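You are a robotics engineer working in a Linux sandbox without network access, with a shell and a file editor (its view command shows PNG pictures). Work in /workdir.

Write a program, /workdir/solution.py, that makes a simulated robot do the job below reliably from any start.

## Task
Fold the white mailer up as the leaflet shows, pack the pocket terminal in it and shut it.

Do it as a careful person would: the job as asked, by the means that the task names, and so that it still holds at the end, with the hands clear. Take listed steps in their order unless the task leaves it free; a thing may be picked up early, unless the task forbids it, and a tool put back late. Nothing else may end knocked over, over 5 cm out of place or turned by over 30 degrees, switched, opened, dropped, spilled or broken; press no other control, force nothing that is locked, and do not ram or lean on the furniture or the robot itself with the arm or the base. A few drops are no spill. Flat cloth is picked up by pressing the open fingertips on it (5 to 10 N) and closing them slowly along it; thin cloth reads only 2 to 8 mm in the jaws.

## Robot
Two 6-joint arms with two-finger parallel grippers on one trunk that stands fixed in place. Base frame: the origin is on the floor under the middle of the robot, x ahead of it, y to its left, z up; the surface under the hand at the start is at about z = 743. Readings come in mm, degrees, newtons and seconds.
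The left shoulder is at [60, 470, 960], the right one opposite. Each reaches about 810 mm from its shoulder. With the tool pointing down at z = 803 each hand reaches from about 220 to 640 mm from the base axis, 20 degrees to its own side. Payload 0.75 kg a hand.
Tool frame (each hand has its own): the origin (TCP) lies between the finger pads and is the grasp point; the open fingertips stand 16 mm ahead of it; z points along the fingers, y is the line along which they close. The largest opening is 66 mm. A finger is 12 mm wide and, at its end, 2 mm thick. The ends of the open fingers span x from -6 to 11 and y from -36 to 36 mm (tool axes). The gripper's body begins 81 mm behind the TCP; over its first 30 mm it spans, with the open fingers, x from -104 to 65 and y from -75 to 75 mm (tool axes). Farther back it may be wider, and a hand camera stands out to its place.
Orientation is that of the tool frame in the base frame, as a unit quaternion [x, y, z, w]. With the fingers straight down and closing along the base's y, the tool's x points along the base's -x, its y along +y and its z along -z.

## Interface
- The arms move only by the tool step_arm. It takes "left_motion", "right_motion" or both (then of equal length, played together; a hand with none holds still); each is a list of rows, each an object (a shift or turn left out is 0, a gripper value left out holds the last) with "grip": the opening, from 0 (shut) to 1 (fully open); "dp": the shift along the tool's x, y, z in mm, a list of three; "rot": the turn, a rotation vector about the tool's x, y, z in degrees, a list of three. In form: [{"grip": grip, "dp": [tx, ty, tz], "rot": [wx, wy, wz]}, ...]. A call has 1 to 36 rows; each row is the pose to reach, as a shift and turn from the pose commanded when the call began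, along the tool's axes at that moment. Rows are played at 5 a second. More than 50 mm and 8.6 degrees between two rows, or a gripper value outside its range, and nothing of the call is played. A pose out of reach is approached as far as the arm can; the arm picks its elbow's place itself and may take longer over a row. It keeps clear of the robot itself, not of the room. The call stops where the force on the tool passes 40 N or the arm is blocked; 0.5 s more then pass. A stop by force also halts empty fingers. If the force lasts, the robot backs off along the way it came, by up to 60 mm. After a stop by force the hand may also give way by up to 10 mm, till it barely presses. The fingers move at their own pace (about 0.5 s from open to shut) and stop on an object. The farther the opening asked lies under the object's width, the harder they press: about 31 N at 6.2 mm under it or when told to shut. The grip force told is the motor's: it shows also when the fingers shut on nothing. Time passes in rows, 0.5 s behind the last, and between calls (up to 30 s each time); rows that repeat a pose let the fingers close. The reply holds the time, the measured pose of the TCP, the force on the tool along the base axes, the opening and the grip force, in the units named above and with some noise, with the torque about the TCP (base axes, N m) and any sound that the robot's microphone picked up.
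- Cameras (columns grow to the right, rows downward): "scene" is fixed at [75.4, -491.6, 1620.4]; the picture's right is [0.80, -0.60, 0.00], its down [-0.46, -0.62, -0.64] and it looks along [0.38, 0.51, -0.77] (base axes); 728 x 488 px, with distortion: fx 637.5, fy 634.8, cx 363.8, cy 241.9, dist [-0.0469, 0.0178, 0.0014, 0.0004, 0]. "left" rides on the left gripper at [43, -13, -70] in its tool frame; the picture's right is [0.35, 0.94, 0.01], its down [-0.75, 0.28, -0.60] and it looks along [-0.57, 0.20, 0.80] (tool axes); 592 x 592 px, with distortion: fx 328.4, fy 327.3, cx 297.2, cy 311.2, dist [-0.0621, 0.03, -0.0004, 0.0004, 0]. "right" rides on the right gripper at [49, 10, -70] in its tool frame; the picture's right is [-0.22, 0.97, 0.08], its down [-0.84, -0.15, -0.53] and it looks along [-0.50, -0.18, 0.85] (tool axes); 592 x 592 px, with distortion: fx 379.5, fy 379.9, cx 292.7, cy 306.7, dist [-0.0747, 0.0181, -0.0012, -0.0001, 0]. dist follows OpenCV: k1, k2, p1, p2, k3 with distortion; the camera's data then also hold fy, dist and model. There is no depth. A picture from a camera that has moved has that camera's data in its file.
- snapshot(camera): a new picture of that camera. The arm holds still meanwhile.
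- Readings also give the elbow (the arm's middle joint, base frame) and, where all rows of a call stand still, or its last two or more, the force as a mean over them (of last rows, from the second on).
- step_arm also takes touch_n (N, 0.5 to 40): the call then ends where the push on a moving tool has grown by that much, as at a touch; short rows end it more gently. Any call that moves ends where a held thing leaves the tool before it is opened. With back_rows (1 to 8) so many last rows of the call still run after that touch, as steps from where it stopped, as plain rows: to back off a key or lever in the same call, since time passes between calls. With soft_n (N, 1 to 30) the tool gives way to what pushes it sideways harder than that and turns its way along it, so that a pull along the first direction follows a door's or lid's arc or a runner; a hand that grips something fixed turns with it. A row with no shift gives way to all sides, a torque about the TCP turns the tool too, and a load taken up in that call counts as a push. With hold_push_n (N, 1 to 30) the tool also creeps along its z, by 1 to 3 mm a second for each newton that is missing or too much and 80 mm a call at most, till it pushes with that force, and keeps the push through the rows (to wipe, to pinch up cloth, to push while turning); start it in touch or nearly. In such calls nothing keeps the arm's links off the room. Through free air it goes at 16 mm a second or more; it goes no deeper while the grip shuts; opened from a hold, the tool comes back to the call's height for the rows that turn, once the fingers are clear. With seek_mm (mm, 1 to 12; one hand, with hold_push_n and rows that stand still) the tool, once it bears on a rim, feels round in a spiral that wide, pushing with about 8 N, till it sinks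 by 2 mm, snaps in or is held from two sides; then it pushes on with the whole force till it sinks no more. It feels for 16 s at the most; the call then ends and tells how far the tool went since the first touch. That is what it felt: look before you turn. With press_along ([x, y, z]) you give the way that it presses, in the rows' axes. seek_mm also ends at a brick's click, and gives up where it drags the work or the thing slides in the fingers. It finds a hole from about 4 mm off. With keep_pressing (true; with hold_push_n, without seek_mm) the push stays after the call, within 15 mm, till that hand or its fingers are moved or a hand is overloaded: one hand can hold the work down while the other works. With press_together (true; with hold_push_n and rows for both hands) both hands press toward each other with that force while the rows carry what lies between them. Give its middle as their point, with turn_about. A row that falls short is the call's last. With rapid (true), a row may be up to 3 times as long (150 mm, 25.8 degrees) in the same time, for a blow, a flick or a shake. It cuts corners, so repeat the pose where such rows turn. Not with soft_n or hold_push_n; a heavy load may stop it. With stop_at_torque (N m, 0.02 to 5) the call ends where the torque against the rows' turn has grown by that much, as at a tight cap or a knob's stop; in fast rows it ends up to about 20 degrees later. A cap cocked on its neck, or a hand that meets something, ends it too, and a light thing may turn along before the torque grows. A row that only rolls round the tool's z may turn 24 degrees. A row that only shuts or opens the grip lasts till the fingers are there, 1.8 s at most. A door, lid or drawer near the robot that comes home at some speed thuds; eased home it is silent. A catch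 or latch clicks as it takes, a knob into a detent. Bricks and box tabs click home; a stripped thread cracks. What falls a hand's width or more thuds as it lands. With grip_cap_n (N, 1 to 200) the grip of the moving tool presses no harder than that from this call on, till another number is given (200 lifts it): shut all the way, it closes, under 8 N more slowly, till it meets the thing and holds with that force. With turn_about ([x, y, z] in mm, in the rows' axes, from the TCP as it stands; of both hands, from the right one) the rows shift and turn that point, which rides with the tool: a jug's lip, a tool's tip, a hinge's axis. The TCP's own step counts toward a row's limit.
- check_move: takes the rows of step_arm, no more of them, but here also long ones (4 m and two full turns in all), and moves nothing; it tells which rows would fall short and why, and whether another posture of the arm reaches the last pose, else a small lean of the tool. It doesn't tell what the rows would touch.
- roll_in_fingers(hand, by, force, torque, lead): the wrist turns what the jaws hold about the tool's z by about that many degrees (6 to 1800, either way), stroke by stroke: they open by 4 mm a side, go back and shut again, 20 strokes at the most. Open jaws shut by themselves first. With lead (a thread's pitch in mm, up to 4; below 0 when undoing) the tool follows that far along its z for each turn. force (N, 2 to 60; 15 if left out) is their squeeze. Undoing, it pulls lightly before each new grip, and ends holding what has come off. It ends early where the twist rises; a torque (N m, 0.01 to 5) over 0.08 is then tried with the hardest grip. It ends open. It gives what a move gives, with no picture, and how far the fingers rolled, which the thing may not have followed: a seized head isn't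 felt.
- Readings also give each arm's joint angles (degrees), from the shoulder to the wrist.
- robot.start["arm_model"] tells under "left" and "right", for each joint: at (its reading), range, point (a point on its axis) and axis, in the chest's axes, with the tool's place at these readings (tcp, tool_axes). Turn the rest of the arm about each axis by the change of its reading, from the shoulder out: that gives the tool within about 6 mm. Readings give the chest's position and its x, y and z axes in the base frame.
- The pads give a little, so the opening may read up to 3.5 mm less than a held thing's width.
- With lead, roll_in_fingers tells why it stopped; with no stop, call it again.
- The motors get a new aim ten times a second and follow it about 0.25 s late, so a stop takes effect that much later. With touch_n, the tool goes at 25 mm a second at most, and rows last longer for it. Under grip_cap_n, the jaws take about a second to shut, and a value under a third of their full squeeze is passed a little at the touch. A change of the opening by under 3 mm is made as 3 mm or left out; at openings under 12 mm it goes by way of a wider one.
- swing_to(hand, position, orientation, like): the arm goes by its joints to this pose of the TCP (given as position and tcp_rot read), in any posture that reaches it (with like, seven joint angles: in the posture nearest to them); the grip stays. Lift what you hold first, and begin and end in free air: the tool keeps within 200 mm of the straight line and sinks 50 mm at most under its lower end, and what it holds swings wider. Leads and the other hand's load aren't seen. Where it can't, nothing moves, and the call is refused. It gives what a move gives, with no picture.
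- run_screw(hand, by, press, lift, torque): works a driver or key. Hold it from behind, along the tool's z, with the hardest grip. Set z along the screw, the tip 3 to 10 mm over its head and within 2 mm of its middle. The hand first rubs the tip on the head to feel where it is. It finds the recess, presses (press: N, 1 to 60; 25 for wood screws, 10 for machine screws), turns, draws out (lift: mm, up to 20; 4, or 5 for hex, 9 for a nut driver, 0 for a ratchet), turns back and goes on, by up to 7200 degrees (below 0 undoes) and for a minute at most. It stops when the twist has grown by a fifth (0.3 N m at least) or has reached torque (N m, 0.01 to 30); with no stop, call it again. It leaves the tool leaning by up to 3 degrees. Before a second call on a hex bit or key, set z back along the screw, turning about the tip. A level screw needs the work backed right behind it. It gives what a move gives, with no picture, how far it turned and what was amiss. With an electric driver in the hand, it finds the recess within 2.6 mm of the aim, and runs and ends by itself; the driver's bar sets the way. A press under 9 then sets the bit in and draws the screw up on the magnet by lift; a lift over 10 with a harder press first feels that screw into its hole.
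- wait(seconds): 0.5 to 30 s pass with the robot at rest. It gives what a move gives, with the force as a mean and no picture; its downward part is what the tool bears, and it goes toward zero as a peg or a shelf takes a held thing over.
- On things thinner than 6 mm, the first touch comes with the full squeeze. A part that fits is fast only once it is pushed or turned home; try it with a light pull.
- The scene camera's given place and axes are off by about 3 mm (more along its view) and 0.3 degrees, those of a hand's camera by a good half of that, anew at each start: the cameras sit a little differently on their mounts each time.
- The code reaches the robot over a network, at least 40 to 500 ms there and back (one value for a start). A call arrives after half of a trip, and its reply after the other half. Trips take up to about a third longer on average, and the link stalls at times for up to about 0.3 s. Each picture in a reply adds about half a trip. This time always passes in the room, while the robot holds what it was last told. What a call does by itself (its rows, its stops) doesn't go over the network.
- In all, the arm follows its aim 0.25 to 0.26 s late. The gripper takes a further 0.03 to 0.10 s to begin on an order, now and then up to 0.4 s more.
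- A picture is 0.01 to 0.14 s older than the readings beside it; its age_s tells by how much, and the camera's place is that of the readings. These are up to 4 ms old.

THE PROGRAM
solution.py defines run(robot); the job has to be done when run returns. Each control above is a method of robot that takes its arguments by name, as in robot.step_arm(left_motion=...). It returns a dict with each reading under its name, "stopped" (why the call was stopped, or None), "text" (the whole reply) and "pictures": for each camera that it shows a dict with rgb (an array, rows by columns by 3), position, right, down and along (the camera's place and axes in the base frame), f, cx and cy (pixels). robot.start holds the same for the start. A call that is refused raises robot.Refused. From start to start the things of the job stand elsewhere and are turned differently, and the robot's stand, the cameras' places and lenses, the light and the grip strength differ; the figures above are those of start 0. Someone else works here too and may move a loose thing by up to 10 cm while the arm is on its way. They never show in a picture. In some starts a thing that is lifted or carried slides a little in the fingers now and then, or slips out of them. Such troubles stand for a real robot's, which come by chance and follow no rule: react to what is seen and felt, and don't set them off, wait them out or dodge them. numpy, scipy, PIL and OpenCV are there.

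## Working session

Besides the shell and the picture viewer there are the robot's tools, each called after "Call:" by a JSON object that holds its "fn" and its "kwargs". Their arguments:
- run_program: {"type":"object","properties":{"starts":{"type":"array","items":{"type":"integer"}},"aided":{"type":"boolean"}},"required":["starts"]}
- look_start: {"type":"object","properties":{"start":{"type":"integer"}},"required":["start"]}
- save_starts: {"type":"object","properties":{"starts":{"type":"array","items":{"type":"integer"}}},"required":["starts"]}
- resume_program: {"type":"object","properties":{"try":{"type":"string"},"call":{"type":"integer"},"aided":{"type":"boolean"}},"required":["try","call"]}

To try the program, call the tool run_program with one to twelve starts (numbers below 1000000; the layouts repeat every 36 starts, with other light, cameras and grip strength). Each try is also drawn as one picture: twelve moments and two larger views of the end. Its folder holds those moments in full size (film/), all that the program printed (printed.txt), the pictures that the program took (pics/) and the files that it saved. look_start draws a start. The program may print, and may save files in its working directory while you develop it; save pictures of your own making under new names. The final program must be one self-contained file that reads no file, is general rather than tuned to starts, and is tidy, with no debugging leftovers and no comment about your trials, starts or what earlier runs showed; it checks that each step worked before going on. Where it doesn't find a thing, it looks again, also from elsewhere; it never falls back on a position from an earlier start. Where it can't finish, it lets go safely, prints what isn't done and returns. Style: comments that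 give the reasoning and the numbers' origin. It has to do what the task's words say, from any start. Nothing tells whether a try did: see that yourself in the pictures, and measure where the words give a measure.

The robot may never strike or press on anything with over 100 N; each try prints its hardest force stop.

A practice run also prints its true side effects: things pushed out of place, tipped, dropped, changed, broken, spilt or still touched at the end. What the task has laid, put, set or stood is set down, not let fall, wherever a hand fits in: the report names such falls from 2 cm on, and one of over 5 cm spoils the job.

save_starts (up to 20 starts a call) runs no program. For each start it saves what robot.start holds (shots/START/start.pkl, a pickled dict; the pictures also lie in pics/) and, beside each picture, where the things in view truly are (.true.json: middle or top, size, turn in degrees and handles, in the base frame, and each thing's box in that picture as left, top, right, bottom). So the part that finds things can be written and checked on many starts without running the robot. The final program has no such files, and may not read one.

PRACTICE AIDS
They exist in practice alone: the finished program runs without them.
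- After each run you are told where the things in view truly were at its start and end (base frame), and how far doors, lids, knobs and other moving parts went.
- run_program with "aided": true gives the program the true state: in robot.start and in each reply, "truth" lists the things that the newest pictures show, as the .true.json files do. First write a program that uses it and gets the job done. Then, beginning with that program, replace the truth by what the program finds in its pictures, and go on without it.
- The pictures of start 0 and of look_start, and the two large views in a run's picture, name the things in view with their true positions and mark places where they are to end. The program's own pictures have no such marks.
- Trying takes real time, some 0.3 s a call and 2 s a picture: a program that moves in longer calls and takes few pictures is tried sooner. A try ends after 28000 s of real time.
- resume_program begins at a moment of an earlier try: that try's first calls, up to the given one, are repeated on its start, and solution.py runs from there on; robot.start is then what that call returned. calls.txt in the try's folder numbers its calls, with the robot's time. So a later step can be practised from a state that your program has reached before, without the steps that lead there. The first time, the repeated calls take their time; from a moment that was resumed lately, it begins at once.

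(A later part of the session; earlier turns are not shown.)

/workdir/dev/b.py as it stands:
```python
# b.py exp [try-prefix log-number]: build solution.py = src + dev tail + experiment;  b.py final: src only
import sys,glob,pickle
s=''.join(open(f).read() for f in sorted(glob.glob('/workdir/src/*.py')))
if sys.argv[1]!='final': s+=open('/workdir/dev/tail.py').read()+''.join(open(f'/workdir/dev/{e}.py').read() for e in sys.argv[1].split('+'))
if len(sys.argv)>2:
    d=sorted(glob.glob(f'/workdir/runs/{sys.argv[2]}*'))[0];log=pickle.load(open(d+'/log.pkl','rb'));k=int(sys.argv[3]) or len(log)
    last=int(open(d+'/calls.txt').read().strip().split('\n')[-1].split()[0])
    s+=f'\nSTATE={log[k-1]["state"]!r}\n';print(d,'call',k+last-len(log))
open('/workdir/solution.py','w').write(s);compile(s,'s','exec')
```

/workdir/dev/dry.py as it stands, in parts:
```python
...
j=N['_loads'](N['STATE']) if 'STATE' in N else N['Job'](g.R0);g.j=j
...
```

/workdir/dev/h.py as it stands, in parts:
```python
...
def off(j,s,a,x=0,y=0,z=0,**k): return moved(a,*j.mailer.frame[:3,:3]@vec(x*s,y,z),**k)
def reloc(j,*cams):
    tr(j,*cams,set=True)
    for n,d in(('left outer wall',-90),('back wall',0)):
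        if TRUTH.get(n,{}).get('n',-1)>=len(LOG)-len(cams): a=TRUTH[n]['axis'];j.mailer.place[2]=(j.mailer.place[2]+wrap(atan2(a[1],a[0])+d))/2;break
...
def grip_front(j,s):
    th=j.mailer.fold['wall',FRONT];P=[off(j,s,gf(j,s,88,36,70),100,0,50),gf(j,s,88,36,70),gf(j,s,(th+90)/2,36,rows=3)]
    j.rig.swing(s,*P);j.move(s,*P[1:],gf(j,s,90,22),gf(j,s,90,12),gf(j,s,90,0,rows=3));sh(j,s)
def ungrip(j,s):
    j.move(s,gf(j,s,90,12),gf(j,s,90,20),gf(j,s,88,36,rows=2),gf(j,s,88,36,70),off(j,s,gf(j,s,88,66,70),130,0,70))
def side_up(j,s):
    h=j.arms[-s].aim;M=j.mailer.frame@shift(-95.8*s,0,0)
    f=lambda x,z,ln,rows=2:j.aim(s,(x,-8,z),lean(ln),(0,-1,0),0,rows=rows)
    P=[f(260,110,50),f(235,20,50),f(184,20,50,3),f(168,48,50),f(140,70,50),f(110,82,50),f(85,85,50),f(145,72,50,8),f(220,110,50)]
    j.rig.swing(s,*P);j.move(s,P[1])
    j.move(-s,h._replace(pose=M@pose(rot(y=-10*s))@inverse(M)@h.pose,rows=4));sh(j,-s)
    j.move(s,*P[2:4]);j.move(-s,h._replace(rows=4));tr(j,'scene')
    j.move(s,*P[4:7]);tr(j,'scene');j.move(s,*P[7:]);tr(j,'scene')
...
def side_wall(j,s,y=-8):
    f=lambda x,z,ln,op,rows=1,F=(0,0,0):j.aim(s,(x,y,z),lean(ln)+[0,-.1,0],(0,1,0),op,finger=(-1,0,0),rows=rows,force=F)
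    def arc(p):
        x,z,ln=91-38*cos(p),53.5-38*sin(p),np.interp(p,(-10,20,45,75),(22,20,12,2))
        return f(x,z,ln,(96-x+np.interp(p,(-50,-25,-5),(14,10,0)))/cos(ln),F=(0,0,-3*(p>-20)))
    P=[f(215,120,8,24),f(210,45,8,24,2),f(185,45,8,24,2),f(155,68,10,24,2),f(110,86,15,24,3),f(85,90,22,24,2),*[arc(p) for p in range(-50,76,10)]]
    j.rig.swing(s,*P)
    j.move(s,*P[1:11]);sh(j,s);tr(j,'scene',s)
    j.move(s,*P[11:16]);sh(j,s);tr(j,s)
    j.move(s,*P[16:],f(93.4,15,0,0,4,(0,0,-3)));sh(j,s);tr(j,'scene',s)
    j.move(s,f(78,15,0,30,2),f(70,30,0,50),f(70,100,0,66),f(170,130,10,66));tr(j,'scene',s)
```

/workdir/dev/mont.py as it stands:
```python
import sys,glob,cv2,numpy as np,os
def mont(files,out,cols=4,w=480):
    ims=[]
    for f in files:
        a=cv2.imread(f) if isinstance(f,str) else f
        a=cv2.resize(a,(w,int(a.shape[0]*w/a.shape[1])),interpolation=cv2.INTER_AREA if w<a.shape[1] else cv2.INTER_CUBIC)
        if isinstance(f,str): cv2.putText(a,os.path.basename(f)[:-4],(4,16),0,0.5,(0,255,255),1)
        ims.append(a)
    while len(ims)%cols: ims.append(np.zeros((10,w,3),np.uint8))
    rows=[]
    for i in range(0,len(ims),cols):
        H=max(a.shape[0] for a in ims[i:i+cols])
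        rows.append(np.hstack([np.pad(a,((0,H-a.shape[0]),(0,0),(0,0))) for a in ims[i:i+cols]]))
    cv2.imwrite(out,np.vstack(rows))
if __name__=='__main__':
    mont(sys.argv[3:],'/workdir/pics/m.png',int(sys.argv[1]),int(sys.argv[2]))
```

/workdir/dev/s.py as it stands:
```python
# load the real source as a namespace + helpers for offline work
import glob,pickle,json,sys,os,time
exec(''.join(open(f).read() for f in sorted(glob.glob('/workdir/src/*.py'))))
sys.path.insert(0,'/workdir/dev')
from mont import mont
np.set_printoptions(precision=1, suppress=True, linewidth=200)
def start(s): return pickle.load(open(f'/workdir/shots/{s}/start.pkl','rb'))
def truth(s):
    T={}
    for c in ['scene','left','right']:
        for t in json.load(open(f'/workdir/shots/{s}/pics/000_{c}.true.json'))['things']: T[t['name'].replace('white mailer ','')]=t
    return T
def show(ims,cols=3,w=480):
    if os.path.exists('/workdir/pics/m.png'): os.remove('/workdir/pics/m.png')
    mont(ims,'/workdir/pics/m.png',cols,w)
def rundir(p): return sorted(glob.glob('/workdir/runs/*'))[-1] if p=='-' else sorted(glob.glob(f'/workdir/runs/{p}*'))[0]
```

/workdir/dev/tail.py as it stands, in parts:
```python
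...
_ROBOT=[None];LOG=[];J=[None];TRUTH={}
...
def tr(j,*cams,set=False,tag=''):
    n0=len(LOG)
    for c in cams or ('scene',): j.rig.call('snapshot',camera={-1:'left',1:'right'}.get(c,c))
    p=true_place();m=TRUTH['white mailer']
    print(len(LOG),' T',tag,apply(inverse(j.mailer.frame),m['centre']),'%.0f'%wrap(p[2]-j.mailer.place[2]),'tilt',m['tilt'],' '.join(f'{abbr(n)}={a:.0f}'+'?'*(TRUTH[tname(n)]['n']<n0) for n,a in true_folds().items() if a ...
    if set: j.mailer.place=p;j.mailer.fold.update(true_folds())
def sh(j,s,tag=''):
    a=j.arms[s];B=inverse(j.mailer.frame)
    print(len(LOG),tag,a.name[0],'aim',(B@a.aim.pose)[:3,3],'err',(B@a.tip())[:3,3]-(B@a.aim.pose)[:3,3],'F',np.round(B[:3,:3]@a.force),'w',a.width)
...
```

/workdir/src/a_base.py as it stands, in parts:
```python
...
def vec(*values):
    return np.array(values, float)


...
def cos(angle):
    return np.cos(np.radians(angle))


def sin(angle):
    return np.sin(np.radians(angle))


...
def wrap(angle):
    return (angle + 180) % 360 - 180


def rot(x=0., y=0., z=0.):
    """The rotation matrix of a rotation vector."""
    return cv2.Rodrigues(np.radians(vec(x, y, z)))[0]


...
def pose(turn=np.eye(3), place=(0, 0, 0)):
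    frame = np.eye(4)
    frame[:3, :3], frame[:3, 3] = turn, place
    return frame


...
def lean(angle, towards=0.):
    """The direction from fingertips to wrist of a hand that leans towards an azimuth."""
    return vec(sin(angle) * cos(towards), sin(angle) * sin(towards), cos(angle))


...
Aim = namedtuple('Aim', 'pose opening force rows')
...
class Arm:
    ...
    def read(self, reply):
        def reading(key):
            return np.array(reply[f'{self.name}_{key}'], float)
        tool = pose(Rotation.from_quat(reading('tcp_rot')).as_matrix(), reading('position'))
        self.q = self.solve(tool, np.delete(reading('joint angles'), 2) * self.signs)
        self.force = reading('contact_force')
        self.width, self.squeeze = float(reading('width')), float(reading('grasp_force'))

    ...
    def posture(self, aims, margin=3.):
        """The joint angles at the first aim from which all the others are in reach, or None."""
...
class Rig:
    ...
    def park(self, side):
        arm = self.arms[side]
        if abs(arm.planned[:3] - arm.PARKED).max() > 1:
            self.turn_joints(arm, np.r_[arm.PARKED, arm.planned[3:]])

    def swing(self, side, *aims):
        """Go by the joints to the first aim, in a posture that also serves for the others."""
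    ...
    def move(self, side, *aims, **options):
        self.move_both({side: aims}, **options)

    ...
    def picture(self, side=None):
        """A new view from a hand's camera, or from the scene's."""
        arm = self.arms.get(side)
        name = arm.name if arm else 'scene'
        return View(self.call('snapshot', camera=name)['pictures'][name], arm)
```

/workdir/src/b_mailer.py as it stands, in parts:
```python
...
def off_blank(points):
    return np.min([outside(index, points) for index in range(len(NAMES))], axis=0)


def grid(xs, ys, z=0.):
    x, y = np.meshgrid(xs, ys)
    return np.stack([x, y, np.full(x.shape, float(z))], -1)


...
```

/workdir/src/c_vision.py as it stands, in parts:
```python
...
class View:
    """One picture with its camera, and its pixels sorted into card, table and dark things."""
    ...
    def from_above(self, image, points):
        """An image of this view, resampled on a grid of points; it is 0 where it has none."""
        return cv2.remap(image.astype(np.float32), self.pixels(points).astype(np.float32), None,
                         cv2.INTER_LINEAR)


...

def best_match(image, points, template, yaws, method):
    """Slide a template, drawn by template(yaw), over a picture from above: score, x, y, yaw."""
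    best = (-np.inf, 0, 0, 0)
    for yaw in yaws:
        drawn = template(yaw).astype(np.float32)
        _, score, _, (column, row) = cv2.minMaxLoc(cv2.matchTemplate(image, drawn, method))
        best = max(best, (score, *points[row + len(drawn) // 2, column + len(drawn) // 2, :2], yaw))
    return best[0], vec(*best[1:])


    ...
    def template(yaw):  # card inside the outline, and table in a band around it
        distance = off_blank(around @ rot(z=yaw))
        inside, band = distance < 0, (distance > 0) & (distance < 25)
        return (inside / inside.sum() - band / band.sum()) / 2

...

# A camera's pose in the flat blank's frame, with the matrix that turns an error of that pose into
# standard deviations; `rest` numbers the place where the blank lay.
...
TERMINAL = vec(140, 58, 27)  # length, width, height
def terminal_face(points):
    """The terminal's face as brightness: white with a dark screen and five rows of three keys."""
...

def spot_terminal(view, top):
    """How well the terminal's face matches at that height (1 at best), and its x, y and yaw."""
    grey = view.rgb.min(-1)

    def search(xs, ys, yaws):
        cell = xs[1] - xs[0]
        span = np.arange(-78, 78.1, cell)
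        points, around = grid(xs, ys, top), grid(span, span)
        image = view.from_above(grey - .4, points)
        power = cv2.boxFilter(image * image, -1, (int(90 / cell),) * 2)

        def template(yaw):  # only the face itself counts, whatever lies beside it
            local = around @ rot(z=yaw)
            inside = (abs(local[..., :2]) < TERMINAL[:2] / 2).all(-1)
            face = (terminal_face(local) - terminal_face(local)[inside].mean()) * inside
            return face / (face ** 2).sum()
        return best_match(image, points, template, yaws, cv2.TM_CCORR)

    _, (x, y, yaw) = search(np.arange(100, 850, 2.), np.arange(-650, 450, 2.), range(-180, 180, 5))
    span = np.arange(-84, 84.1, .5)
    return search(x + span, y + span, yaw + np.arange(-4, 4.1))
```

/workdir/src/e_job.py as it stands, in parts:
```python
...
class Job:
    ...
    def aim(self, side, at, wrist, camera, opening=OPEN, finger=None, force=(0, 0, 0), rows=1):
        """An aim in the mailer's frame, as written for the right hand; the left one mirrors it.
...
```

View /workdir/pics/m.png

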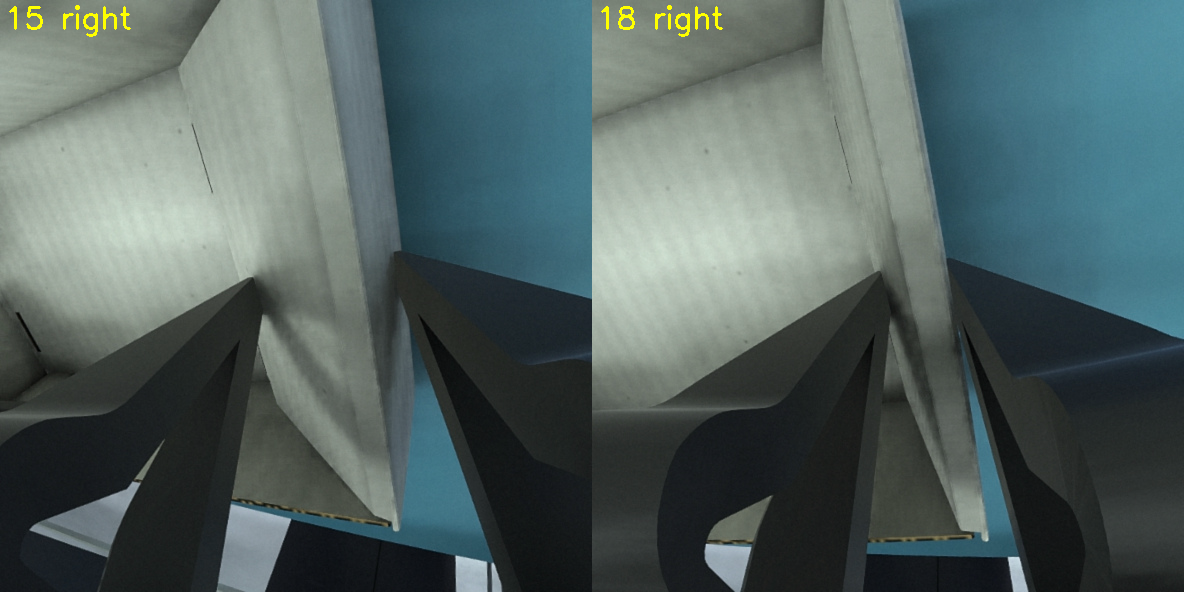

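```bash
cd /workdir && cat > dev/x.py <<'E'
def main(j):
    s=1
    f=lambda x,z,ln,op,rows=1,F=(0,0,0):j.aim(s,(x,-8,z),lean(ln)+[0,-.1,0],(0,1,0),op,rows=rows,force=F)
    for a in (f(90,17,0,0,5),f(90,17,7,0,4),f(90,17,14,0,4),f(90,17,20,0,4),f(90,17,0,0,4),f(90,17,-10,0,4),f(90,17,15,0,4),f(90,17,0,0,4)):
        j.move(s,a);sh(j,s);tr(j,s)
        if j.arms[s].width<7: break
    j.move(s,f(85,15,0,30,2),f(90,30,0,60),f(100,100,0,66),f(200,130,10,66));tr(j,s)
E
python dev/b.py h+x 036 16; python dev/dry.py
```

```text
/workdir/runs/036_start0 call 180
dry ok {}
```

Call:
{"fn": "resume_program", "kwargs": {"try": "036_start0", "call": 180, "aided": true}}

```text
start 0: the program ran to its end; ended at 375 s after 6 calls; force stops 0; side effects: pack box front is still touched; picture: runs/037_start0/film.png
truly, at the start (base frame, mm): white mailer middle [321.0, -31.0, 744.0], turned -92.0 degrees; pocket terminal middle [590.0, -297.0, 756.0], turned 93.0 degrees; white mailer inside top [325.0, -31.0, 745.0], turned -92.0 degrees; white mailer right inner wall middle [316.0, -209.0, 744.0], turned to 0.0 degrees (shut 90.0, open 0.0); white mailer right wall top middle [317.0, -181.0, 744.0], turned to 0.0 degrees (shut 90.0, open 0.0); white mailer left outer wall middle [325.0, 91.0, 744.0], turned to 0.0 degrees (shut 90.0, open 0.0); white mailer left back ear middle [405.0, 85.0, 744.0], turned to 0.0 degrees (shut 90.0, open 0.0); white mailer right outer wall middle [318.0, -153.0, 744.0], turned to 0.0 degrees (shut 90.0, open 0.0); white mailer left wall top middle [326.0, 120.0, 744.0], turned to 0.0 degrees (shut 90.0, open 0.0); white mailer back wall middle [404.0, -33.0, 744.0], turned to -0.0 degrees (shut 90.0, open 0.0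); white mailer right back ear middle [399.0, -151.0, 744.0], turned to 0.0 degrees (shut 90.0, open 0.0); white mailer left inner wall middle [327.0, 147.0, 744.0], turned to 0.0 degrees (shut 90.0, open 0.0); white mailer left front ear middle [244.0, 89.0, 744.0], turned to -0.0 degrees (shut 90.0, open 0.0); white mailer front wall middle [240.0, -28.0, 744.0], turned to 0.0 degrees (shut 90.0, open 0.0); white mailer left lid wing middle [490.0, 71.0, 744.0], turned to 0.0 degrees (shut 90.0, open 0.0); white mailer right front ear middle [238.0, -146.0, 744.0], turned to -0.0 degrees (shut 90.0, open 0.0)
truly, at the end (base frame, mm): white mailer middle [363.0, 28.0, 744.0], turned -89.0 degrees; pocket terminal middle [590.0, -297.0, 756.0], turned 93.0 degrees; white mailer inside top [367.0, 28.0, 745.0], turned -89.0 degrees; white mailer left front ear middle [330.0, 123.0, 769.0], turned to 84.5 degrees (shut 90.0, open 0.0); white mailer front wall middle [307.0, 27.0, 770.0], turned to 89.5 degrees (shut 90.0, open 0.0); white mailer left outer wall middle [362.0, 150.0, 744.0], turned to 0.2 degrees (shut 90.0, open 0.0); white mailer left back ear middle [396.0, 125.0, 770.0], turned to 81.6 degrees (shut 90.0, open 0.0); white mailer left wall top middle [362.0, 178.0, 744.0], turned to 0.1 degrees (shut 90.0, open 0.0); white mailer right wall top middle [365.0, -100.0, 787.0], turned to 55.3 degrees (shut 90.0, open 0.0); white mailer right lid wing middle [428.0, -78.0, 853.0], turned to 0.0 degrees (shut 90.0, open 0.0); white mailer back wall middle [421.0, 29.0, 770.0], turned to 85.6 degrees (shut 90.0, open 0.0); white mailer right inner wall middle [364.0, -74.0, 796.0], turned to 57.7 degrees (shut 90.0, open 0.0); white mailer left inner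 wall middle [361.0, 206.0, 744.0], turned to 0.5 degrees (shut 90.0, open 0.0); white mailer left lid wing middle [425.0, 135.0, 852.0], turned to 1.2 degrees (shut 90.0, open 0.0); white mailer lid middle [427.0, 29.0, 850.0], turned to 1.1 degrees (shut 90.0, open 0.0); white mailer right outer wall middle [364.0, -84.0, 764.0], turned to 51.3 degrees (shut 90.0, open 0.0)
truly, parts that move: white mailer right inner wall turns from 90 (shut) to 0 (open) degrees: 0 at the start, 0 to 108 on the way, 57.7 at the end; white mailer right wall top turns from 90 (shut) to 0 (open) degrees: 0 at the start, 0 to 102.8 on the way, 55.3 at the end; white mailer left outer wall turns from 90 (shut) to 0 (open) degrees: 0 at the start, 0 to 0.9 on the way, 0.2 at the end; white mailer left back ear turns from 90 (shut) to 0 (open) degrees: 0 at the start, 0 to 81.6 on the way, 81.6 at the end; white mailer right outer wall turns from 90 (shut) to 0 (open) degrees: 0 at the start, 0 to 90.5 on the way, 51.3 at the end; white mailer left wall top turns from 90 (shut) to 0 (open) degrees: 0 at the start, 0 to 0.1 on the way, 0.1 at the end; white mailer back wall turns from 90 (shut) to 0 (open) degrees: -0 at the start, -0 to 86 on the way, 85.6 at the end; white mailer right back ear turns from 90 (shut) to 0 (open) degrees: 0 at the start, 0 to 90.1 on the way, 89.5 at the end
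1  r aim [90. -8. 17.] err [0.7 3.5 2. ] F [ 4. -1.  4.] w 12.9
2  T  [-1.  0.  1.] 0 tilt 0 FW=90 BW=86 LFE=84 LBE=82 ROW=90 RWT=82 RIW=86 RFE=90 RBE=90
3  r aim [90. -8. 17.] err [4.6 4.1 2.1] F [-0.  2.  3.] w 5.9
4  T  [-1.  1.  1.] 0 tilt 0 FW=89 BW=86 LFE=84 LBE=82 ROW=90 RWT=72 RIW=108 RFE=90 RBE=90
6  T  [ 1. -1.  1.] 0 tilt 0 FW=90 BW=86 LFE=84 LBE=82 ROW=51 RWT=55 RIW=58 RFE=90? RBE=90?
```

```bash
cd /workdir && cat > dev/x.py <<'E'
def main(j):
    s=1
    f=lambda x,z,ln,op,rows=1,F=(0,0,0):j.aim(s,(x,-8,z),lean(ln)+[0,-.1,0],(0,1,0),op,rows=rows,force=F)
    for a in (f(93,17,0,0,4),f(93,17,-7,0,4),f(93,17,-14,0,4),f(93,17,0,0,4,(0,0,-20)),f(93,17,0,0,2),f(93,8,0,14,4),f(93,8,0,0,4),f(93,8,-10,0,4),f(93,8,10,0,4),f(93,8,0,0,4)):
        j.move(s,a);h=j.rig.heard;sh(j,s);tr(j,s)
        if 'click' in h: break
    j.move(s,f(85,15,0,30,2),f(90,30,0,60),f(100,100,0,66),f(200,130,10,66));tr(j,s)
E
python dev/b.py h+x 037 3; python dev/dry.py
```

```text
/workdir/runs/037_start0 call 183
dry ok {}
```

Call:
{"fn": "resume_program", "kwargs": {"try": "037_start0", "call": 183, "aided": true}}

```text
start 0: the program ran to its end; ended at 380 s after 8 calls; force stops 0; side effects: pack box front is still touched; picture: runs/038_start0/film.png
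truly, at the start (base frame, mm): white mailer middle [321.0, -31.0, 744.0], turned -92.0 degrees; pocket terminal middle [590.0, -297.0, 756.0], turned 93.0 degrees; white mailer inside top [325.0, -31.0, 745.0], turned -92.0 degrees; white mailer right inner wall middle [316.0, -209.0, 744.0], turned to 0.0 degrees (shut 90.0, open 0.0); white mailer right wall top middle [317.0, -181.0, 744.0], turned to 0.0 degrees (shut 90.0, open 0.0); white mailer left outer wall middle [325.0, 91.0, 744.0], turned to 0.0 degrees (shut 90.0, open 0.0); white mailer left back ear middle [405.0, 85.0, 744.0], turned to 0.0 degrees (shut 90.0, open 0.0); white mailer right outer wall middle [318.0, -153.0, 744.0], turned to 0.0 degrees (shut 90.0, open 0.0); white mailer left wall top middle [326.0, 120.0, 744.0], turned to 0.0 degrees (shut 90.0, open 0.0); white mailer back wall middle [404.0, -33.0, 744.0], turned to -0.0 degrees (shut 90.0, open 0.0); white mailer right back ear middle [399.0, -151.0, 744.0], turned to 0.0 degrees (shut 90.0, open 0.0); white mailer left inner wall middle [327.0, 147.0, 744.0], turned to 0.0 degrees (shut 90.0, open 0.0); white mailer left front ear middle [244.0, 89.0, 744.0], turned to -0.0 degrees (shut 90.0, open 0.0); white mailer front wall middle [240.0, -28.0, 744.0], turned to 0.0 degrees (shut 90.0, open 0.0); white mailer left lid wing middle [490.0, 71.0, 744.0], turned to 0.0 degrees (shut 90.0, open 0.0); white mailer right front ear middle [238.0, -146.0, 744.0], turned to -0.0 degrees (shut 90.0, open 0.0)
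truly, at the end (base frame, mm): white mailer middle [365.0, 30.0, 745.0], turned -89.0 degrees; pocket terminal middle [590.0, -297.0, 756.0], turned 93.0 degrees; white mailer inside top [369.0, 30.0, 746.0], turned -89.0 degrees; white mailer left front ear middle [332.0, 125.0, 768.0], turned to 84.5 degrees (shut 90.0, open 0.0); white mailer front wall middle [309.0, 29.0, 770.0], turned to 89.6 degrees (shut 90.0, open 0.0); white mailer left outer wall middle [363.0, 152.0, 744.0], turned to 0.7 degrees (shut 90.0, open 0.0); white mailer left back ear middle [397.0, 127.0, 769.0], turned to 81.6 degrees (shut 90.0, open 0.0); white mailer left wall top middle [362.0, 180.0, 744.0], turned to 0.1 degrees (shut 90.0, open 0.0); white mailer right lid wing middle [428.0, -75.0, 855.0], turned to 0.0 degrees (shut 90.0, open 0.0); white mailer back wall middle [423.0, 31.0, 771.0], turned to 86.9 degrees (shut 90.0, open 0.0); white mailer left inner wall middle [362.0, 208.0, 744.0], turned to 0.5 degrees (shut 90.0, open 0.0); white mailer right wall top middle [367.0, -64.0, 798.0], turned to 88.6 degrees (shut 90.0, open 0.0); white mailer left lid wing middle [424.0, 139.0, 853.0], turned to 1.2 degrees (shut 90.0, open 0.0); white mailer lid middle [426.0, 32.0, 852.0], turned to 1.0 degrees (shut 90.0, open 0.0); white mailer right outer wall middle [367.0, -66.0, 772.0], turned to 89.5 degrees (shut 90.0, open 0.0); white mailer right back ear middle [400.0, -63.0, 771.0], turned to 89.5 degrees (shut 90.0, open 0.0)
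truly, parts that move: white mailer right inner wall turns from 90 (shut) to 0 (open) degrees: 0 at the start, 0 to 108 on the way, 91.9 at the end; white mailer right wall top turns from 90 (shut) to 0 (open) degrees: 0 at the start, 0 to 100.1 on the way, 88.6 at the end; white mailer left outer wall turns from 90 (shut) to 0 (open) degrees: 0 at the start, 0 to 0.7 on the way, 0.7 at the end; white mailer left back ear turns from 90 (shut) to 0 (open) degrees: 0 at the start, 0 to 81.6 on the way, 81.6 at the end; white mailer right outer wall turns from 90 (shut) to 0 (open) degrees: 0 at the start, 0 to 90.5 on the way, 89.5 at the end; white mailer left wall top turns from 90 (shut) to 0 (open) degrees: 0 at the start, 0 to 0.1 on the way, 0.1 at the end; white mailer back wall turns from 90 (shut) to 0 (open) degrees: -0 at the start, -0 to 86.9 on the way, 86.9 at the end; white mailer right back ear turns from 90 (shut) to 0 (open) degrees: 0 at the start, 0 to 89.5 on the way, 89.5 at the end
1  r aim [93. -8. 17.] err [2.  3.5 1.7] F [ 4. -3.  3.] w 5.2
2  T  [0. 1. 1.] 0 tilt 0 FW=89 BW=86 LFE=84 LBE=82 ROW=90 RWT=80 RIW=101
3  r aim [93. -8. 17.] err [2.7 3.9 1.5] F [ 6. -3.  2.] w 6.3
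4  T  [-1.  1.  1.] 0 tilt 0 FW=90 BW=86 LFE=84 LBE=82 ROW=90 RWT=87 RIW=93
  !! 5 ['heard: click, click']
5  r aim [93. -8. 17.] err [3.6 6.1 3.2] F [ 8. -2.  3.] w 9.4
6  T  [-1.  2.  2.] 1 tilt 1 FW=90 BW=86 LFE=84 LBE=82 ROW=90 RWT=89 RIW=92
8  T  [-1.  1.  2.] 0 tilt 1 FW=90 BW=87 LFE=84 LBE=82 ROW=90 RWT=89 RIW=92
```

```bash
cd /workdir
python - <<'E'
p='dev/h.py';s=open(p).read()
s=s[:s.index("    j.move(s,*P[1:11]);sh(j,s)")]+'''    j.move(s,*P[1:]);sh(j,s)
    k=lambda ln,op=0,rows=5:f(93.4-17.5*sin(ln)-op/2,16,ln,op,rows)
    for a in (k(3),k(12),k(-16),k(12),k(-20)):
        j.move(s,a);h=j.rig.heard;sh(j,s);tr(j,s)
        if 'click' in h: break
    j.move(s,k(0),k(0,30,3),f(60,100,0,66),f(170,130,10,66));tr(j,'scene',s)
'''
open(p,'w').write(s)
E
cat > dev/x.py <<'E'
def main(j):
    ungrip(j,-1);reloc(j,'scene',-1,1)
    grip_front(j,1);side_up(j,-1);side_wall(j,-1)
E
python dev/b.py h+x 038 0; python dev/dry.py
```

```text
/workdir/runs/038_start0 call 191
dry ok {}
```

Call:
{"fn": "resume_program", "kwargs": {"try": "038_start0", "call": 191, "aided": true}}

```text
start 0: the program ran to its end; ended at 432 s after 33 calls; force stops 0; side effects: pack box front is still touched; picture: runs/039_start0/film.png
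truly, at the start (base frame, mm): white mailer middle [321.0, -31.0, 744.0], turned -92.0 degrees; pocket terminal middle [590.0, -297.0, 756.0], turned 93.0 degrees; white mailer inside top [325.0, -31.0, 745.0], turned -92.0 degrees; white mailer right inner wall middle [316.0, -209.0, 744.0], turned to 0.0 degrees (shut 90.0, open 0.0); white mailer right wall top middle [317.0, -181.0, 744.0], turned to 0.0 degrees (shut 90.0, open 0.0); white mailer left outer wall middle [325.0, 91.0, 744.0], turned to 0.0 degrees (shut 90.0, open 0.0); white mailer left back ear middle [405.0, 85.0, 744.0], turned to 0.0 degrees (shut 90.0, open 0.0); white mailer right outer wall middle [318.0, -153.0, 744.0], turned to 0.0 degrees (shut 90.0, open 0.0); white mailer left wall top middle [326.0, 120.0, 744.0], turned to 0.0 degrees (shut 90.0, open 0.0); white mailer back wall middle [404.0, -33.0, 744.0], turned to -0.0 degrees (shut 90.0, open 0.0); white mailer right back ear middle [399.0, -151.0, 744.0], turned to 0.0 degrees (shut 90.0, open 0.0); white mailer left inner wall middle [327.0, 147.0, 744.0], turned to 0.0 degrees (shut 90.0, open 0.0); white mailer left front ear middle [244.0, 89.0, 744.0], turned to -0.0 degrees (shut 90.0, open 0.0); white mailer front wall middle [240.0, -28.0, 744.0], turned to 0.0 degrees (shut 90.0, open 0.0); white mailer left lid wing middle [490.0, 71.0, 744.0], turned to 0.0 degrees (shut 90.0, open 0.0); white mailer right front ear middle [238.0, -146.0, 744.0], turned to -0.0 degrees (shut 90.0, open 0.0)
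truly, at the end (base frame, mm): white mailer middle [366.0, 31.0, 745.0], turned -89.0 degrees; pocket terminal middle [590.0, -297.0, 756.0], turned 93.0 degrees; white mailer inside top [370.0, 32.0, 746.0], turned -89.0 degrees; white mailer right front ear middle [337.0, -63.0, 769.0], turned to 89.5 degrees (shut 90.0, open 0.0); white mailer front wall middle [310.0, 30.0, 771.0], turned to 89.5 degrees (shut 90.0, open 0.0); white mailer right inner wall middle [369.0, -60.0, 770.0], turned to 91.8 degrees (shut 90.0, open 0.0); white mailer right wall top middle [369.0, -63.0, 796.0], turned to 88.5 degrees (shut 90.0, open 0.0); white mailer right outer wall middle [369.0, -65.0, 770.0], turned to 89.5 degrees (shut 90.0, open 0.0); white mailer back wall middle [423.0, 32.0, 771.0], turned to 89.1 degrees (shut 90.0, open 0.0); white mailer left lid wing middle [421.0, 138.0, 855.0], turned to 1.1 degrees (shut 90.0, open 0.0); white mailer left wall top middle [364.0, 125.0, 798.0], turned to 87.2 degrees (shut 90.0, open 0.0); white mailer lid middle [423.0, 31.0, 852.0], turned to 0.9 degrees (shut 90.0, open 0.0); white mailer right lid wing middle [426.0, -75.0, 853.0], turned to 0.0 degrees (shut 90.0, open 0.0); white mailer left inner wall middle [364.0, 123.0, 773.0], turned to 93.3 degrees (shut 90.0, open 0.0); white mailer left outer wall middle [364.0, 127.0, 772.0], turned to 89.5 degrees (shut 90.0, open 0.0); white mailer tuck flap middle [424.0, 31.0, 929.0], turned to -0.1 degrees (shut 90.0, open 0.0)
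truly, parts that move: white mailer right inner wall turns from 90 (shut) to 0 (open) degrees: 0 at the start, 0 to 108 on the way, 91.8 at the end; white mailer right wall top turns from 90 (shut) to 0 (open) degrees: 0 at the start, 0 to 100.1 on the way, 88.5 at the end; white mailer left outer wall turns from 90 (shut) to 0 (open) degrees: 0 at the start, 0 to 90.5 on the way, 89.5 at the end; white mailer left back ear turns from 90 (shut) to 0 (open) degrees: 0 at the start, 0 to 90 on the way, 89.5 at the end; white mailer right outer wall turns from 90 (shut) to 0 (open) degrees: 0 at the start, 0 to 90.5 on the way, 89.5 at the end; white mailer left wall top turns from 90 (shut) to 0 (open) degrees: 0 at the start, 0 to 101.1 on the way, 87.2 at the end; white mailer back wall turns from 90 (shut) to 0 (open) degrees: -0 at the start, -0 to 89.1 on the way, 89.1 at the end; white mailer right back ear turns from 90 (shut) to 0 (open) degrees: 0 at the start, 0 to 89.5 on the way, 89.5 at the end
4  T  [-1.  1.  1.] 0 tilt 0 FW=90 BW=87? LFE=84 LBE=82 ROW=90 RWT=89 RIW=92? RBE=90
8  r aim [ 42. -56.  27.] err [-0.5  0.4 -0.3] F [ 3. -2.  1.] w 1.0
13  r aim [ 47.5 -56.   35.9] err [-0.2 -1.2 -0.1] F [-2.  2.  0.] w 1.0
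16  T  [1. 2. 1.] -0 tilt 0 FW=90 BW=87 LOW=29 LWT=9 LIW=8 LFE=85 LBE=82 ROW=90 RWT=88 RIW=92? RBE=90
18  T  [1. 2. 1.] -0 tilt 0 FW=90 BW=87 LOW=90 LWT=7 LIW=6 LFE=90 LBE=90 ROW=90 RWT=88 RIW=92? RBE=90
20  T  [1. 2. 1.] -0 tilt 0 FW=90 BW=87 LOW=43 LFE=89 LBE=84 ROW=90 RWT=88 RIW=92? RBE=90
24  l aim [-87.   -8.   17.2] err [ 1.4 -1.4 -0.6] F [-1. -1.  3.] w 18.2
25  l aim [-92.5  -8.   16. ] err [ 1.  -1.3  0.6] F [5. 2. 1.] w 5.6
26  T  [0. 2. 1.] -0 tilt 0 FW=88 BW=87 LOW=90 LWT=73 LIW=107 LFE=90 LBE=90 ROW=90 RWT=88 RIW=92 RFE=90 RBE=90
27  l aim [-89.8  -8.   16. ] err [-0.6 -0.9  1.1] F [4. 2. 3.] w 8.8
28  T  [0. 2. 1.] -0 tilt 0 FW=89 BW=87 LOW=90 LWT=62 LIW=114 LFE=90 LBE=90 ROW=90 RWT=88 RIW=92 RFE=90 RBE=90
  !! 29 ['heard: click, click']
29  l aim [-98.2  -8.   16. ] err [3.2 1.3 3. ] F [-5. -3.  4.] w 10.5
30  T  [-0.9  3.   3. ] -0 tilt 1 FW=89 BW=87 LOW=90 LWT=88 LIW=93 LFE=90 LBE=90 ROW=90 RWT=88 RIW=92? RFE=90? RBE=90
33  T  [-1.  1.  2.] -0 tilt 1 FW=90 BW=89 LOW=90 LWT=87 LIW=93 LFE=90 LBE=90 ROW=90 RWT=88 RIW=92 RFE=90 RBE=90
```

```bash
cd /workdir && cat >> dev/h.py <<'E'
def lidaim(j,s,L,x,v,n,op,finger,ln=55,rows=1,F=0):
    V=vec(0,-sin(L),cos(L));N=vec(0,-cos(L),-sin(L))
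    return j.aim(s,vec(x,56,53)+v*V+n*N,cos(ln)*V+vec(sin(ln),0,0),(-1,0,0),op,finger=None if not finger else N*finger,rows=rows,force=F*N)
def lid_back(j,s,to=-65):
    f=lambda L,x=75,v=60,n=1,rows=1,F=0:lidaim(j,s,L,x,v,n,50,1,60,rows,F)
    def g(L,rows,F):
        V=vec(0,-sin(L),cos(L));N=vec(0,-cos(L),-sin(L));return j.aim(s,vec(60,56,53)+60*V+3*N,lean(45,-25),(-1,0,0),0,rows=rows,force=-F*N)
    P=[off(j,s,g(25,1,0),100,0,50),g(25,1,0),g(0,2,1),g(to/3,2,2),g(to*2/3,2,2),g(to,2,2),g(to*.4,10,0),g(10,1,0),off(j,s,g(10,1,0),110,0,60)]
    j.rig.swing(s,*P);j.move(s,*P[1:6]);sh(j,s);tr(j,'scene');j.move(s,*P[6:]);tr(j,'scene')
def pack(j):
    s=1;t=TRUTH['pocket terminal'];print(t);T=j.mailer.table
    G=lambda x,y,yaw,z,op,rows=1:Aim(pose(rot(z=yaw)@rot(180),(x,y,T+z)),op,np.zeros(3),rows)
    x,y,_=t['centre'];b=j.mailer.place
    for a,c in((90,0),(270,0),(90,180),(270,180)):
        P=[G(x,y,t['yaw']+a,110,66),G(x,y,t['yaw']+a,40,66),G(x,y,t['yaw']+a,16,66,4),G(x,y,t['yaw']+a,16,0,4),G(x,y,t['yaw']+a,100,0,4),G(*b[:2],b[2]+c,100,0),G(*b[:2],b[2]+c,35,0,4),G(*b[:2],b[2]+c,16,0,5),G(*b[:2],b[2]+c,18,63,3),G(*b[:2],b[2]+c,40,63,4),G(*b[:2],b[2]+c,120,66)]
        if j.arms[s].posture(P) is not None: break
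    j.rig.swing(s,*P);j.move(s,*P[1:4]);sh(j,s);j.move(s,*P[4:6]);sh(j,s);j.move(s,*P[6:8]);sh(j,s);tr(j,s);j.move(s,*P[8:]);tr(j,s);print(TRUTH['pocket terminal'])
E
cat > dev/x.py <<'E'
def main(j):
    tr(j,'scene')
    lid_back(j,-1);ungrip(j,1);j.rig.park(1);reloc(j,'scene',-1)
    if 'pocket terminal' not in TRUTH: TRUTH['pocket terminal']=dict(centre=(590,-297,756),yaw=93)
    pack(j);j.rig.park(1);reloc(j,'scene',-1)
E
python dev/b.py h+x 039 0; python dev/dry.py
```

```text
/workdir/runs/039_start0 call 224
{'centre': (590, -297, 756), 'yaw': 93}
{'centre': (590, -297, 756), 'yaw': 93}
dry ok {}
```

Call:
{"fn": "resume_program", "kwargs": {"try": "039_start0", "call": 224, "aided": true}}

```text
start 0: the program ran to its end; ended at 469 s after 23 calls; force stops 0; side effects: none; picture: runs/040_start0/film.png
truly, at the start (base frame, mm): white mailer middle [321.0, -31.0, 744.0], turned -92.0 degrees; pocket terminal middle [590.0, -297.0, 756.0], turned 93.0 degrees; white mailer inside top [325.0, -31.0, 745.0], turned -92.0 degrees; white mailer right inner wall middle [316.0, -209.0, 744.0], turned to 0.0 degrees (shut 90.0, open 0.0); white mailer right wall top middle [317.0, -181.0, 744.0], turned to 0.0 degrees (shut 90.0, open 0.0); white mailer left outer wall middle [325.0, 91.0, 744.0], turned to 0.0 degrees (shut 90.0, open 0.0); white mailer left back ear middle [405.0, 85.0, 744.0], turned to 0.0 degrees (shut 90.0, open 0.0); white mailer right outer wall middle [318.0, -153.0, 744.0], turned to 0.0 degrees (shut 90.0, open 0.0); white mailer left wall top middle [326.0, 120.0, 744.0], turned to 0.0 degrees (shut 90.0, open 0.0); white mailer back wall middle [404.0, -33.0, 744.0], turned to -0.0 degrees (shut 90.0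, open 0.0); white mailer right back ear middle [399.0, -151.0, 744.0], turned to 0.0 degrees (shut 90.0, open 0.0); white mailer left inner wall middle [327.0, 147.0, 744.0], turned to 0.0 degrees (shut 90.0, open 0.0); white mailer left front ear middle [244.0, 89.0, 744.0], turned to -0.0 degrees (shut 90.0, open 0.0); white mailer front wall middle [240.0, -28.0, 744.0], turned to 0.0 degrees (shut 90.0, open 0.0); white mailer left lid wing middle [490.0, 71.0, 744.0], turned to 0.0 degrees (shut 90.0, open 0.0); white mailer right front ear middle [238.0, -146.0, 744.0], turned to -0.0 degrees (shut 90.0, open 0.0)
truly, at the end (base frame, mm): white mailer middle [290.0, 205.0, 744.0], turned -98.0 degrees; pocket terminal middle [592.0, -298.0, 756.0], turned 93.0 degrees; white mailer inside top [294.0, 205.0, 745.0], turned -98.0 degrees; white mailer tuck flap middle [407.0, 188.0, 912.0], turned to -0.1 degrees (shut 90.0, open 0.0); white mailer lid middle [371.0, 193.0, 844.0], turned to -28.7 degrees (shut 90.0, open 0.0); white mailer left lid wing middle [388.0, 299.0, 846.0], turned to -1.3 degrees (shut 90.0, open 0.0); white mailer right lid wing middle [357.0, 87.0, 846.0], turned to -1.5 degrees (shut 90.0, open 0.0); white mailer back wall middle [345.0, 197.0, 770.0], turned to 90.3 degrees (shut 90.0, open 0.0); white mailer left wall top middle [304.0, 298.0, 796.0], turned to 87.1 degrees (shut 90.0, open 0.0); white mailer left back ear middle [335.0, 293.0, 768.0], turned to 89.5 degrees (shut 90.0, open 0.0); white mailer left inner wall middle [303.0, 296.0, 770.0], turned to 93.3 degrees (shut 90.0, open 0.0); white mailer right wall top middle [276.0, 112.0, 796.0], turned to 88.5 degrees (shut 90.0, open 0.0); white mailer right inner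 wall middle [277.0, 115.0, 770.0], turned to 91.8 degrees (shut 90.0, open 0.0); white mailer right outer wall middle [276.0, 110.0, 770.0], turned to 89.5 degrees (shut 90.0, open 0.0); white mailer front wall middle [234.0, 213.0, 769.0], turned to 89.4 degrees (shut 90.0, open 0.0); stripe reader middle [261.0, -553.0, 747.0], turned -34.0 degrees
truly, parts that move: white mailer right inner wall turns from 90 (shut) to 0 (open) degrees: 0 at the start, 0 to 91.8 on the way, 91.8 at the end; white mailer right wall top turns from 90 (shut) to 0 (open) degrees: 0 at the start, 0 to 88.6 on the way, 88.5 at the end; white mailer left outer wall turns from 90 (shut) to 0 (open) degrees: 0 at the start, 0 to 90.5 on the way, 89.5 at the end; white mailer left back ear turns from 90 (shut) to 0 (open) degrees: 0 at the start, 0 to 90 on the way, 89.5 at the end; white mailer right outer wall turns from 90 (shut) to 0 (open) degrees: 0 at the start, 0 to 89.5 on the way, 89.5 at the end; white mailer left wall top turns from 90 (shut) to 0 (open) degrees: 0 at the start, 0 to 101.1 on the way, 87.1 at the end; white mailer back wall turns from 90 (shut) to 0 (open) degrees: -0 at the start, -0 to 90.4 on the way, 90.3 at the end; white mailer right back ear turns from 90 (shut) to 0 (open) degrees: 0 at the start, 0 to 89.5 on the way, 89.5 at the end
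1  T  [-1.  1.  2.] -0 tilt 1 FW=90 BW=89 LWT=87 LIW=93 LFE=90 ROW=90 RWT=88 RIW=92 RFE=90 RBE=90
5  l aim [-60.  109.1  81.1] err [ 2.2 -3.7 -2.5] F [-1. -4.  3.] w 0.0
6  T  [-1.  2.  1.] -0 tilt 0 FW=89 BW=84 L=-58 LWT=87 LIW=93 LFE=90? LBE=89 ROW=90 RWT=88 RIW=92 RFE=90 RBE=89
8  T  [-1.  2.  1.] -0 tilt 0 FW=89 BW=89 L=-29 LOW=90 LWT=87 LIW=93 LFE=90 LBE=89? ROW=90 RWT=88 RIW=92 RFE=90 RBE=90
12  T  [-1.  2.  1.] -0 tilt 0 FW=89 BW=89 L=-28 LOW=90 LWT=87 LIW=93 LFE=90 LBE=90 ROW=90? RWT=88 RIW=92 RFE=90? RBE=90?
{'name': 'pocket terminal', 'centre': [590.0, -297.0, 756.0], 'size': [58.0, 140.0, 27.0], 'yaw': 93.0, 'tilt': 0, 'foot_top_z': [743.0, 770.0], 'n': 11}
15  r aim [332.1 216.8  16. ] err [-0.5  1.1  8.3] F [ 2. -5. 11.] w 0.0
16  r aim [  0.   0. 100.] err [-1.3 -1.9  0.1] F [ 4. -2. -0.] w 0.0
17  r aim [ 0.  0. 16.] err [-1.2  1.1  1.9] F [-0.  2.  3.] w 0.0
18  T  [-174.5  -76.7    1. ] -8 tilt 0 FW=89? BW=90 L=-36 LOW=90 LWT=87 LIW=93 LFE=90? LBE=90? ROW=90 RWT=88 RIW=92 RLW=-4 RFE=90 RBE=90
20  T  [-175.4  -73.7    1. ] -9 tilt 0 FW=89? BW=90 L=-29 LOW=90 LWT=87 LIW=93 LFE=90? LBE=90? ROW=90 RWT=88 RIW=92 RFE=90 RBE=90
{'name': 'pocket terminal', 'centre': [592.0, -298.0, 756.0], 'size': [58.0, 140.0, 27.0], 'yaw': 93.0, 'tilt': 0, 'foot_top_z': [743.0, 770.0], 'n': 19}
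23  T  [-175.4  -73.7    1. ] -9 tilt 0 FW=89? BW=90 L=-29 LOW=90 LWT=87 LIW=93 LFE=90 LBE=90 ROW=90 RWT=88 RIW=92 RFE=90? RBE=90
```

```bash
cd /workdir && python - <<'E'
p='src/c_vision.py';s=open(p).read()
a=s.index('def best_match');b=s.index("# A camera's pose in the flat blank")
s=s[:a]+'''def best_match(points, scores, yaws):
    """The best of the maps scores(yaw), which lie centred on a grid: score and x, y, yaw."""
    best = (-np.inf, 0, 0, 0)
    for yaw in yaws:
        scored = scores(yaw)
        _, score, _, (column, row) = cv2.minMaxLoc(scored)
        border = (len(points) - len(scored)) // 2
        best = max(best, (score, *points[row + border, column + border, :2], yaw))
    return best[0], vec(*best[1:])


def slide(image, template):
    return cv2.matchTemplate(image, template.astype(np.float32), cv2.TM_CCORR)


def spot_blank(view, table):
    """The share of the flat blank that fits in one view, and roughly where that is."""
    around = grid(np.arange(-300, 301, 6), np.arange(-300, 301, 6))
    points = grid(np.arange(-150, 1000, 6), np.arange(-700, 850, 6), table)
    image = view.from_above(view.evidence, points)

    def scores(yaw):  # card inside the outline, and table in a band around it
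        distance = off_blank(around @ rot(z=yaw))
        inside, band = distance < 0, (distance > 0) & (distance < 25)
        return slide(image, (inside / inside.sum() - band / band.sum()) / 2)
    return best_match(points, scores, range(-180, 180, 5))


'''+s[b:]
s=s[:s.index('def spot_terminal')]+'''def spot_terminal(view, table):
    """How well the terminal's face correlates with a view (1 at best), and its x, y and yaw."""
    def search(xs, ys, yaws):
        span = np.arange(-78, 78.1, xs[1] - xs[0])
        points, around = grid(xs, ys, table + TERMINAL[2]), grid(span, span)
        image = view.from_above(view.rgb.min(-1) - .4, points)

        def scores(yaw):  # only the face itself counts, whatever lies beside it
            local = around @ rot(z=yaw)
            inside = (abs(local[..., :2]) < TERMINAL[:2] / 2).all(-1)
            face, mean = terminal_face(local), inside / inside.sum()
            spread = slide(image ** 2, mean) - slide(image, mean) ** 2
            return (slide(image, (face - face[inside].mean()) / face[inside].std() * mean)
                    / np.sqrt(spread + .08 ** 2))  # the floor keeps plain surfaces from matching
        return best_match(points, scores, yaws)

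    _, (x, y, yaw) = search(np.arange(100, 850, 3.), np.arange(-650, 550, 3.), range(-180, 180, 6))
    span = np.arange(-84, 84.1, .5)
    return search(x + span, y + span, yaw + np.arange(-4, 4.1))
'''
open(p,'w').write(s)
E
cat > dev/t.py <<'E'
from s import *
o=[];S=set();t0=time.time()
for n in list(range(36))+[1011,5008,77777]:
    T=truth(n);t=T.get('pocket terminal');v=View(start(n)['pictures']['scene']);S.add(tuple(T['white mailer']['size']))
    sc,p=spot_terminal(v,T['white mailer']['centre'][2]-1)
    if t: S.add(tuple(t['size']));o.append(f"{n}:{sc:.2f}/{np.linalg.norm(p[:2]-t['centre'][:2]):.0f}/{wrap(p[2]-90-t['yaw']):.0f}")
    else: o.append(f'{n}:{sc:.2f}/none')
print(*o,S,(time.time()-t0)/39)
E
cd dev; python t.py
```

```text
0:0.66/6/0 1:0.87/11/-1 2:0.84/4/0 3:0.87/4/0 4:0.48/172/54 5:0.53/457/-11 6:0.76/5/0 7:0.65/53/178 8:0.77/6/-1 9:0.86/3/0 10:0.53/437/-79 11:0.88/8/0 12:0.49/521/26 13:0.85/6/1 14:0.49/486/-164 15:0.84/17/0 16:0.81/6/-1 17:0.46/723/109 18:0.54/307/102 19:0.82/8/1 20:0.46/602/97 21:0.52/376/128 22:0.86/0/0 23:0.73/8/1 24:0.49/139/-5 25:0.84/10/0 26:0.82/3/0 27:0.81/6/0 28:0.91/13/1 29:0.48/303/-160 30:0.62/4/0 31:0.81/6/0 32:0.80/3/-1 33:0.81/3/0 34:0.58/15/-2 35:0.47/321/164 1011:0.79/20/-1 5008:0.51/240/-173 77777:0.79/4/0 {(191.0, 112.0, 2.0), (58.0, 140.0, 27.0)} 0.24885988235473633
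```

```bash
cd /workdir && python - <<'E'
p='dev/h.py';s=open(p).read()
s=s[:s.index('def pack')]+'''def pack(j):
    s=1;T=j.mailer.table
    G=lambda p,z,op,rows=1,c=0:Aim(pose(rot(z=p[2]+c)@rot(180),(*p[:2],T+z)),op,np.zeros(3),rows)
    p=vec(590,-297,183);b=j.mailer.place
    for a,c in((0,0),(180,0),(0,180),(180,180)):
        P=lambda:[G(p,100,66,1,a),G(p,40,66,2,a),G(p,16,66,4,a),G(p,16,0,4,a),G(p,85,0,4,a),G(b+[-45,-230,0],85,0,1,c),G(b+[-45,0,0],85,0,1,c),G(b,75,0,3,c),G(b,35,0,4,c),G(b,16,0,5,c),G(b,18,63,3,c),G(b,40,63,4,c),G(b,75,66,1,c),G(b+[-45,0,0],120,66,1,c),G(b+[-45,-230,0],150,66,1,c)]
        if j.arms[s].posture(P()) is not None: break
    j.rig.swing(s,*P())
    if LOG or _ROBOT[0]:
        sc,p=spot_terminal(j.rig.picture(s),T);print(sc,p)
    P=P()
    j.move(s,*P[1:4]);sh(j,s);j.move(s,*P[4:8]);sh(j,s);tr(j,s);j.move(s,*P[8:10]);sh(j,s);tr(j,s);j.move(s,*P[10:13]);tr(j,s);print(TRUTH.get('pocket terminal'));j.move(s,*P[13:])
'''
open(p,'w').write(s)
E
cat > dev/x.py <<'E'
def main(j):
    pack(j);reloc(j,'scene',-1)
E
python dev/b.py h+x 040 12; python dev/dry.py
```

```text
/workdir/runs/040_start0 call 236
None
dry ok {}
```

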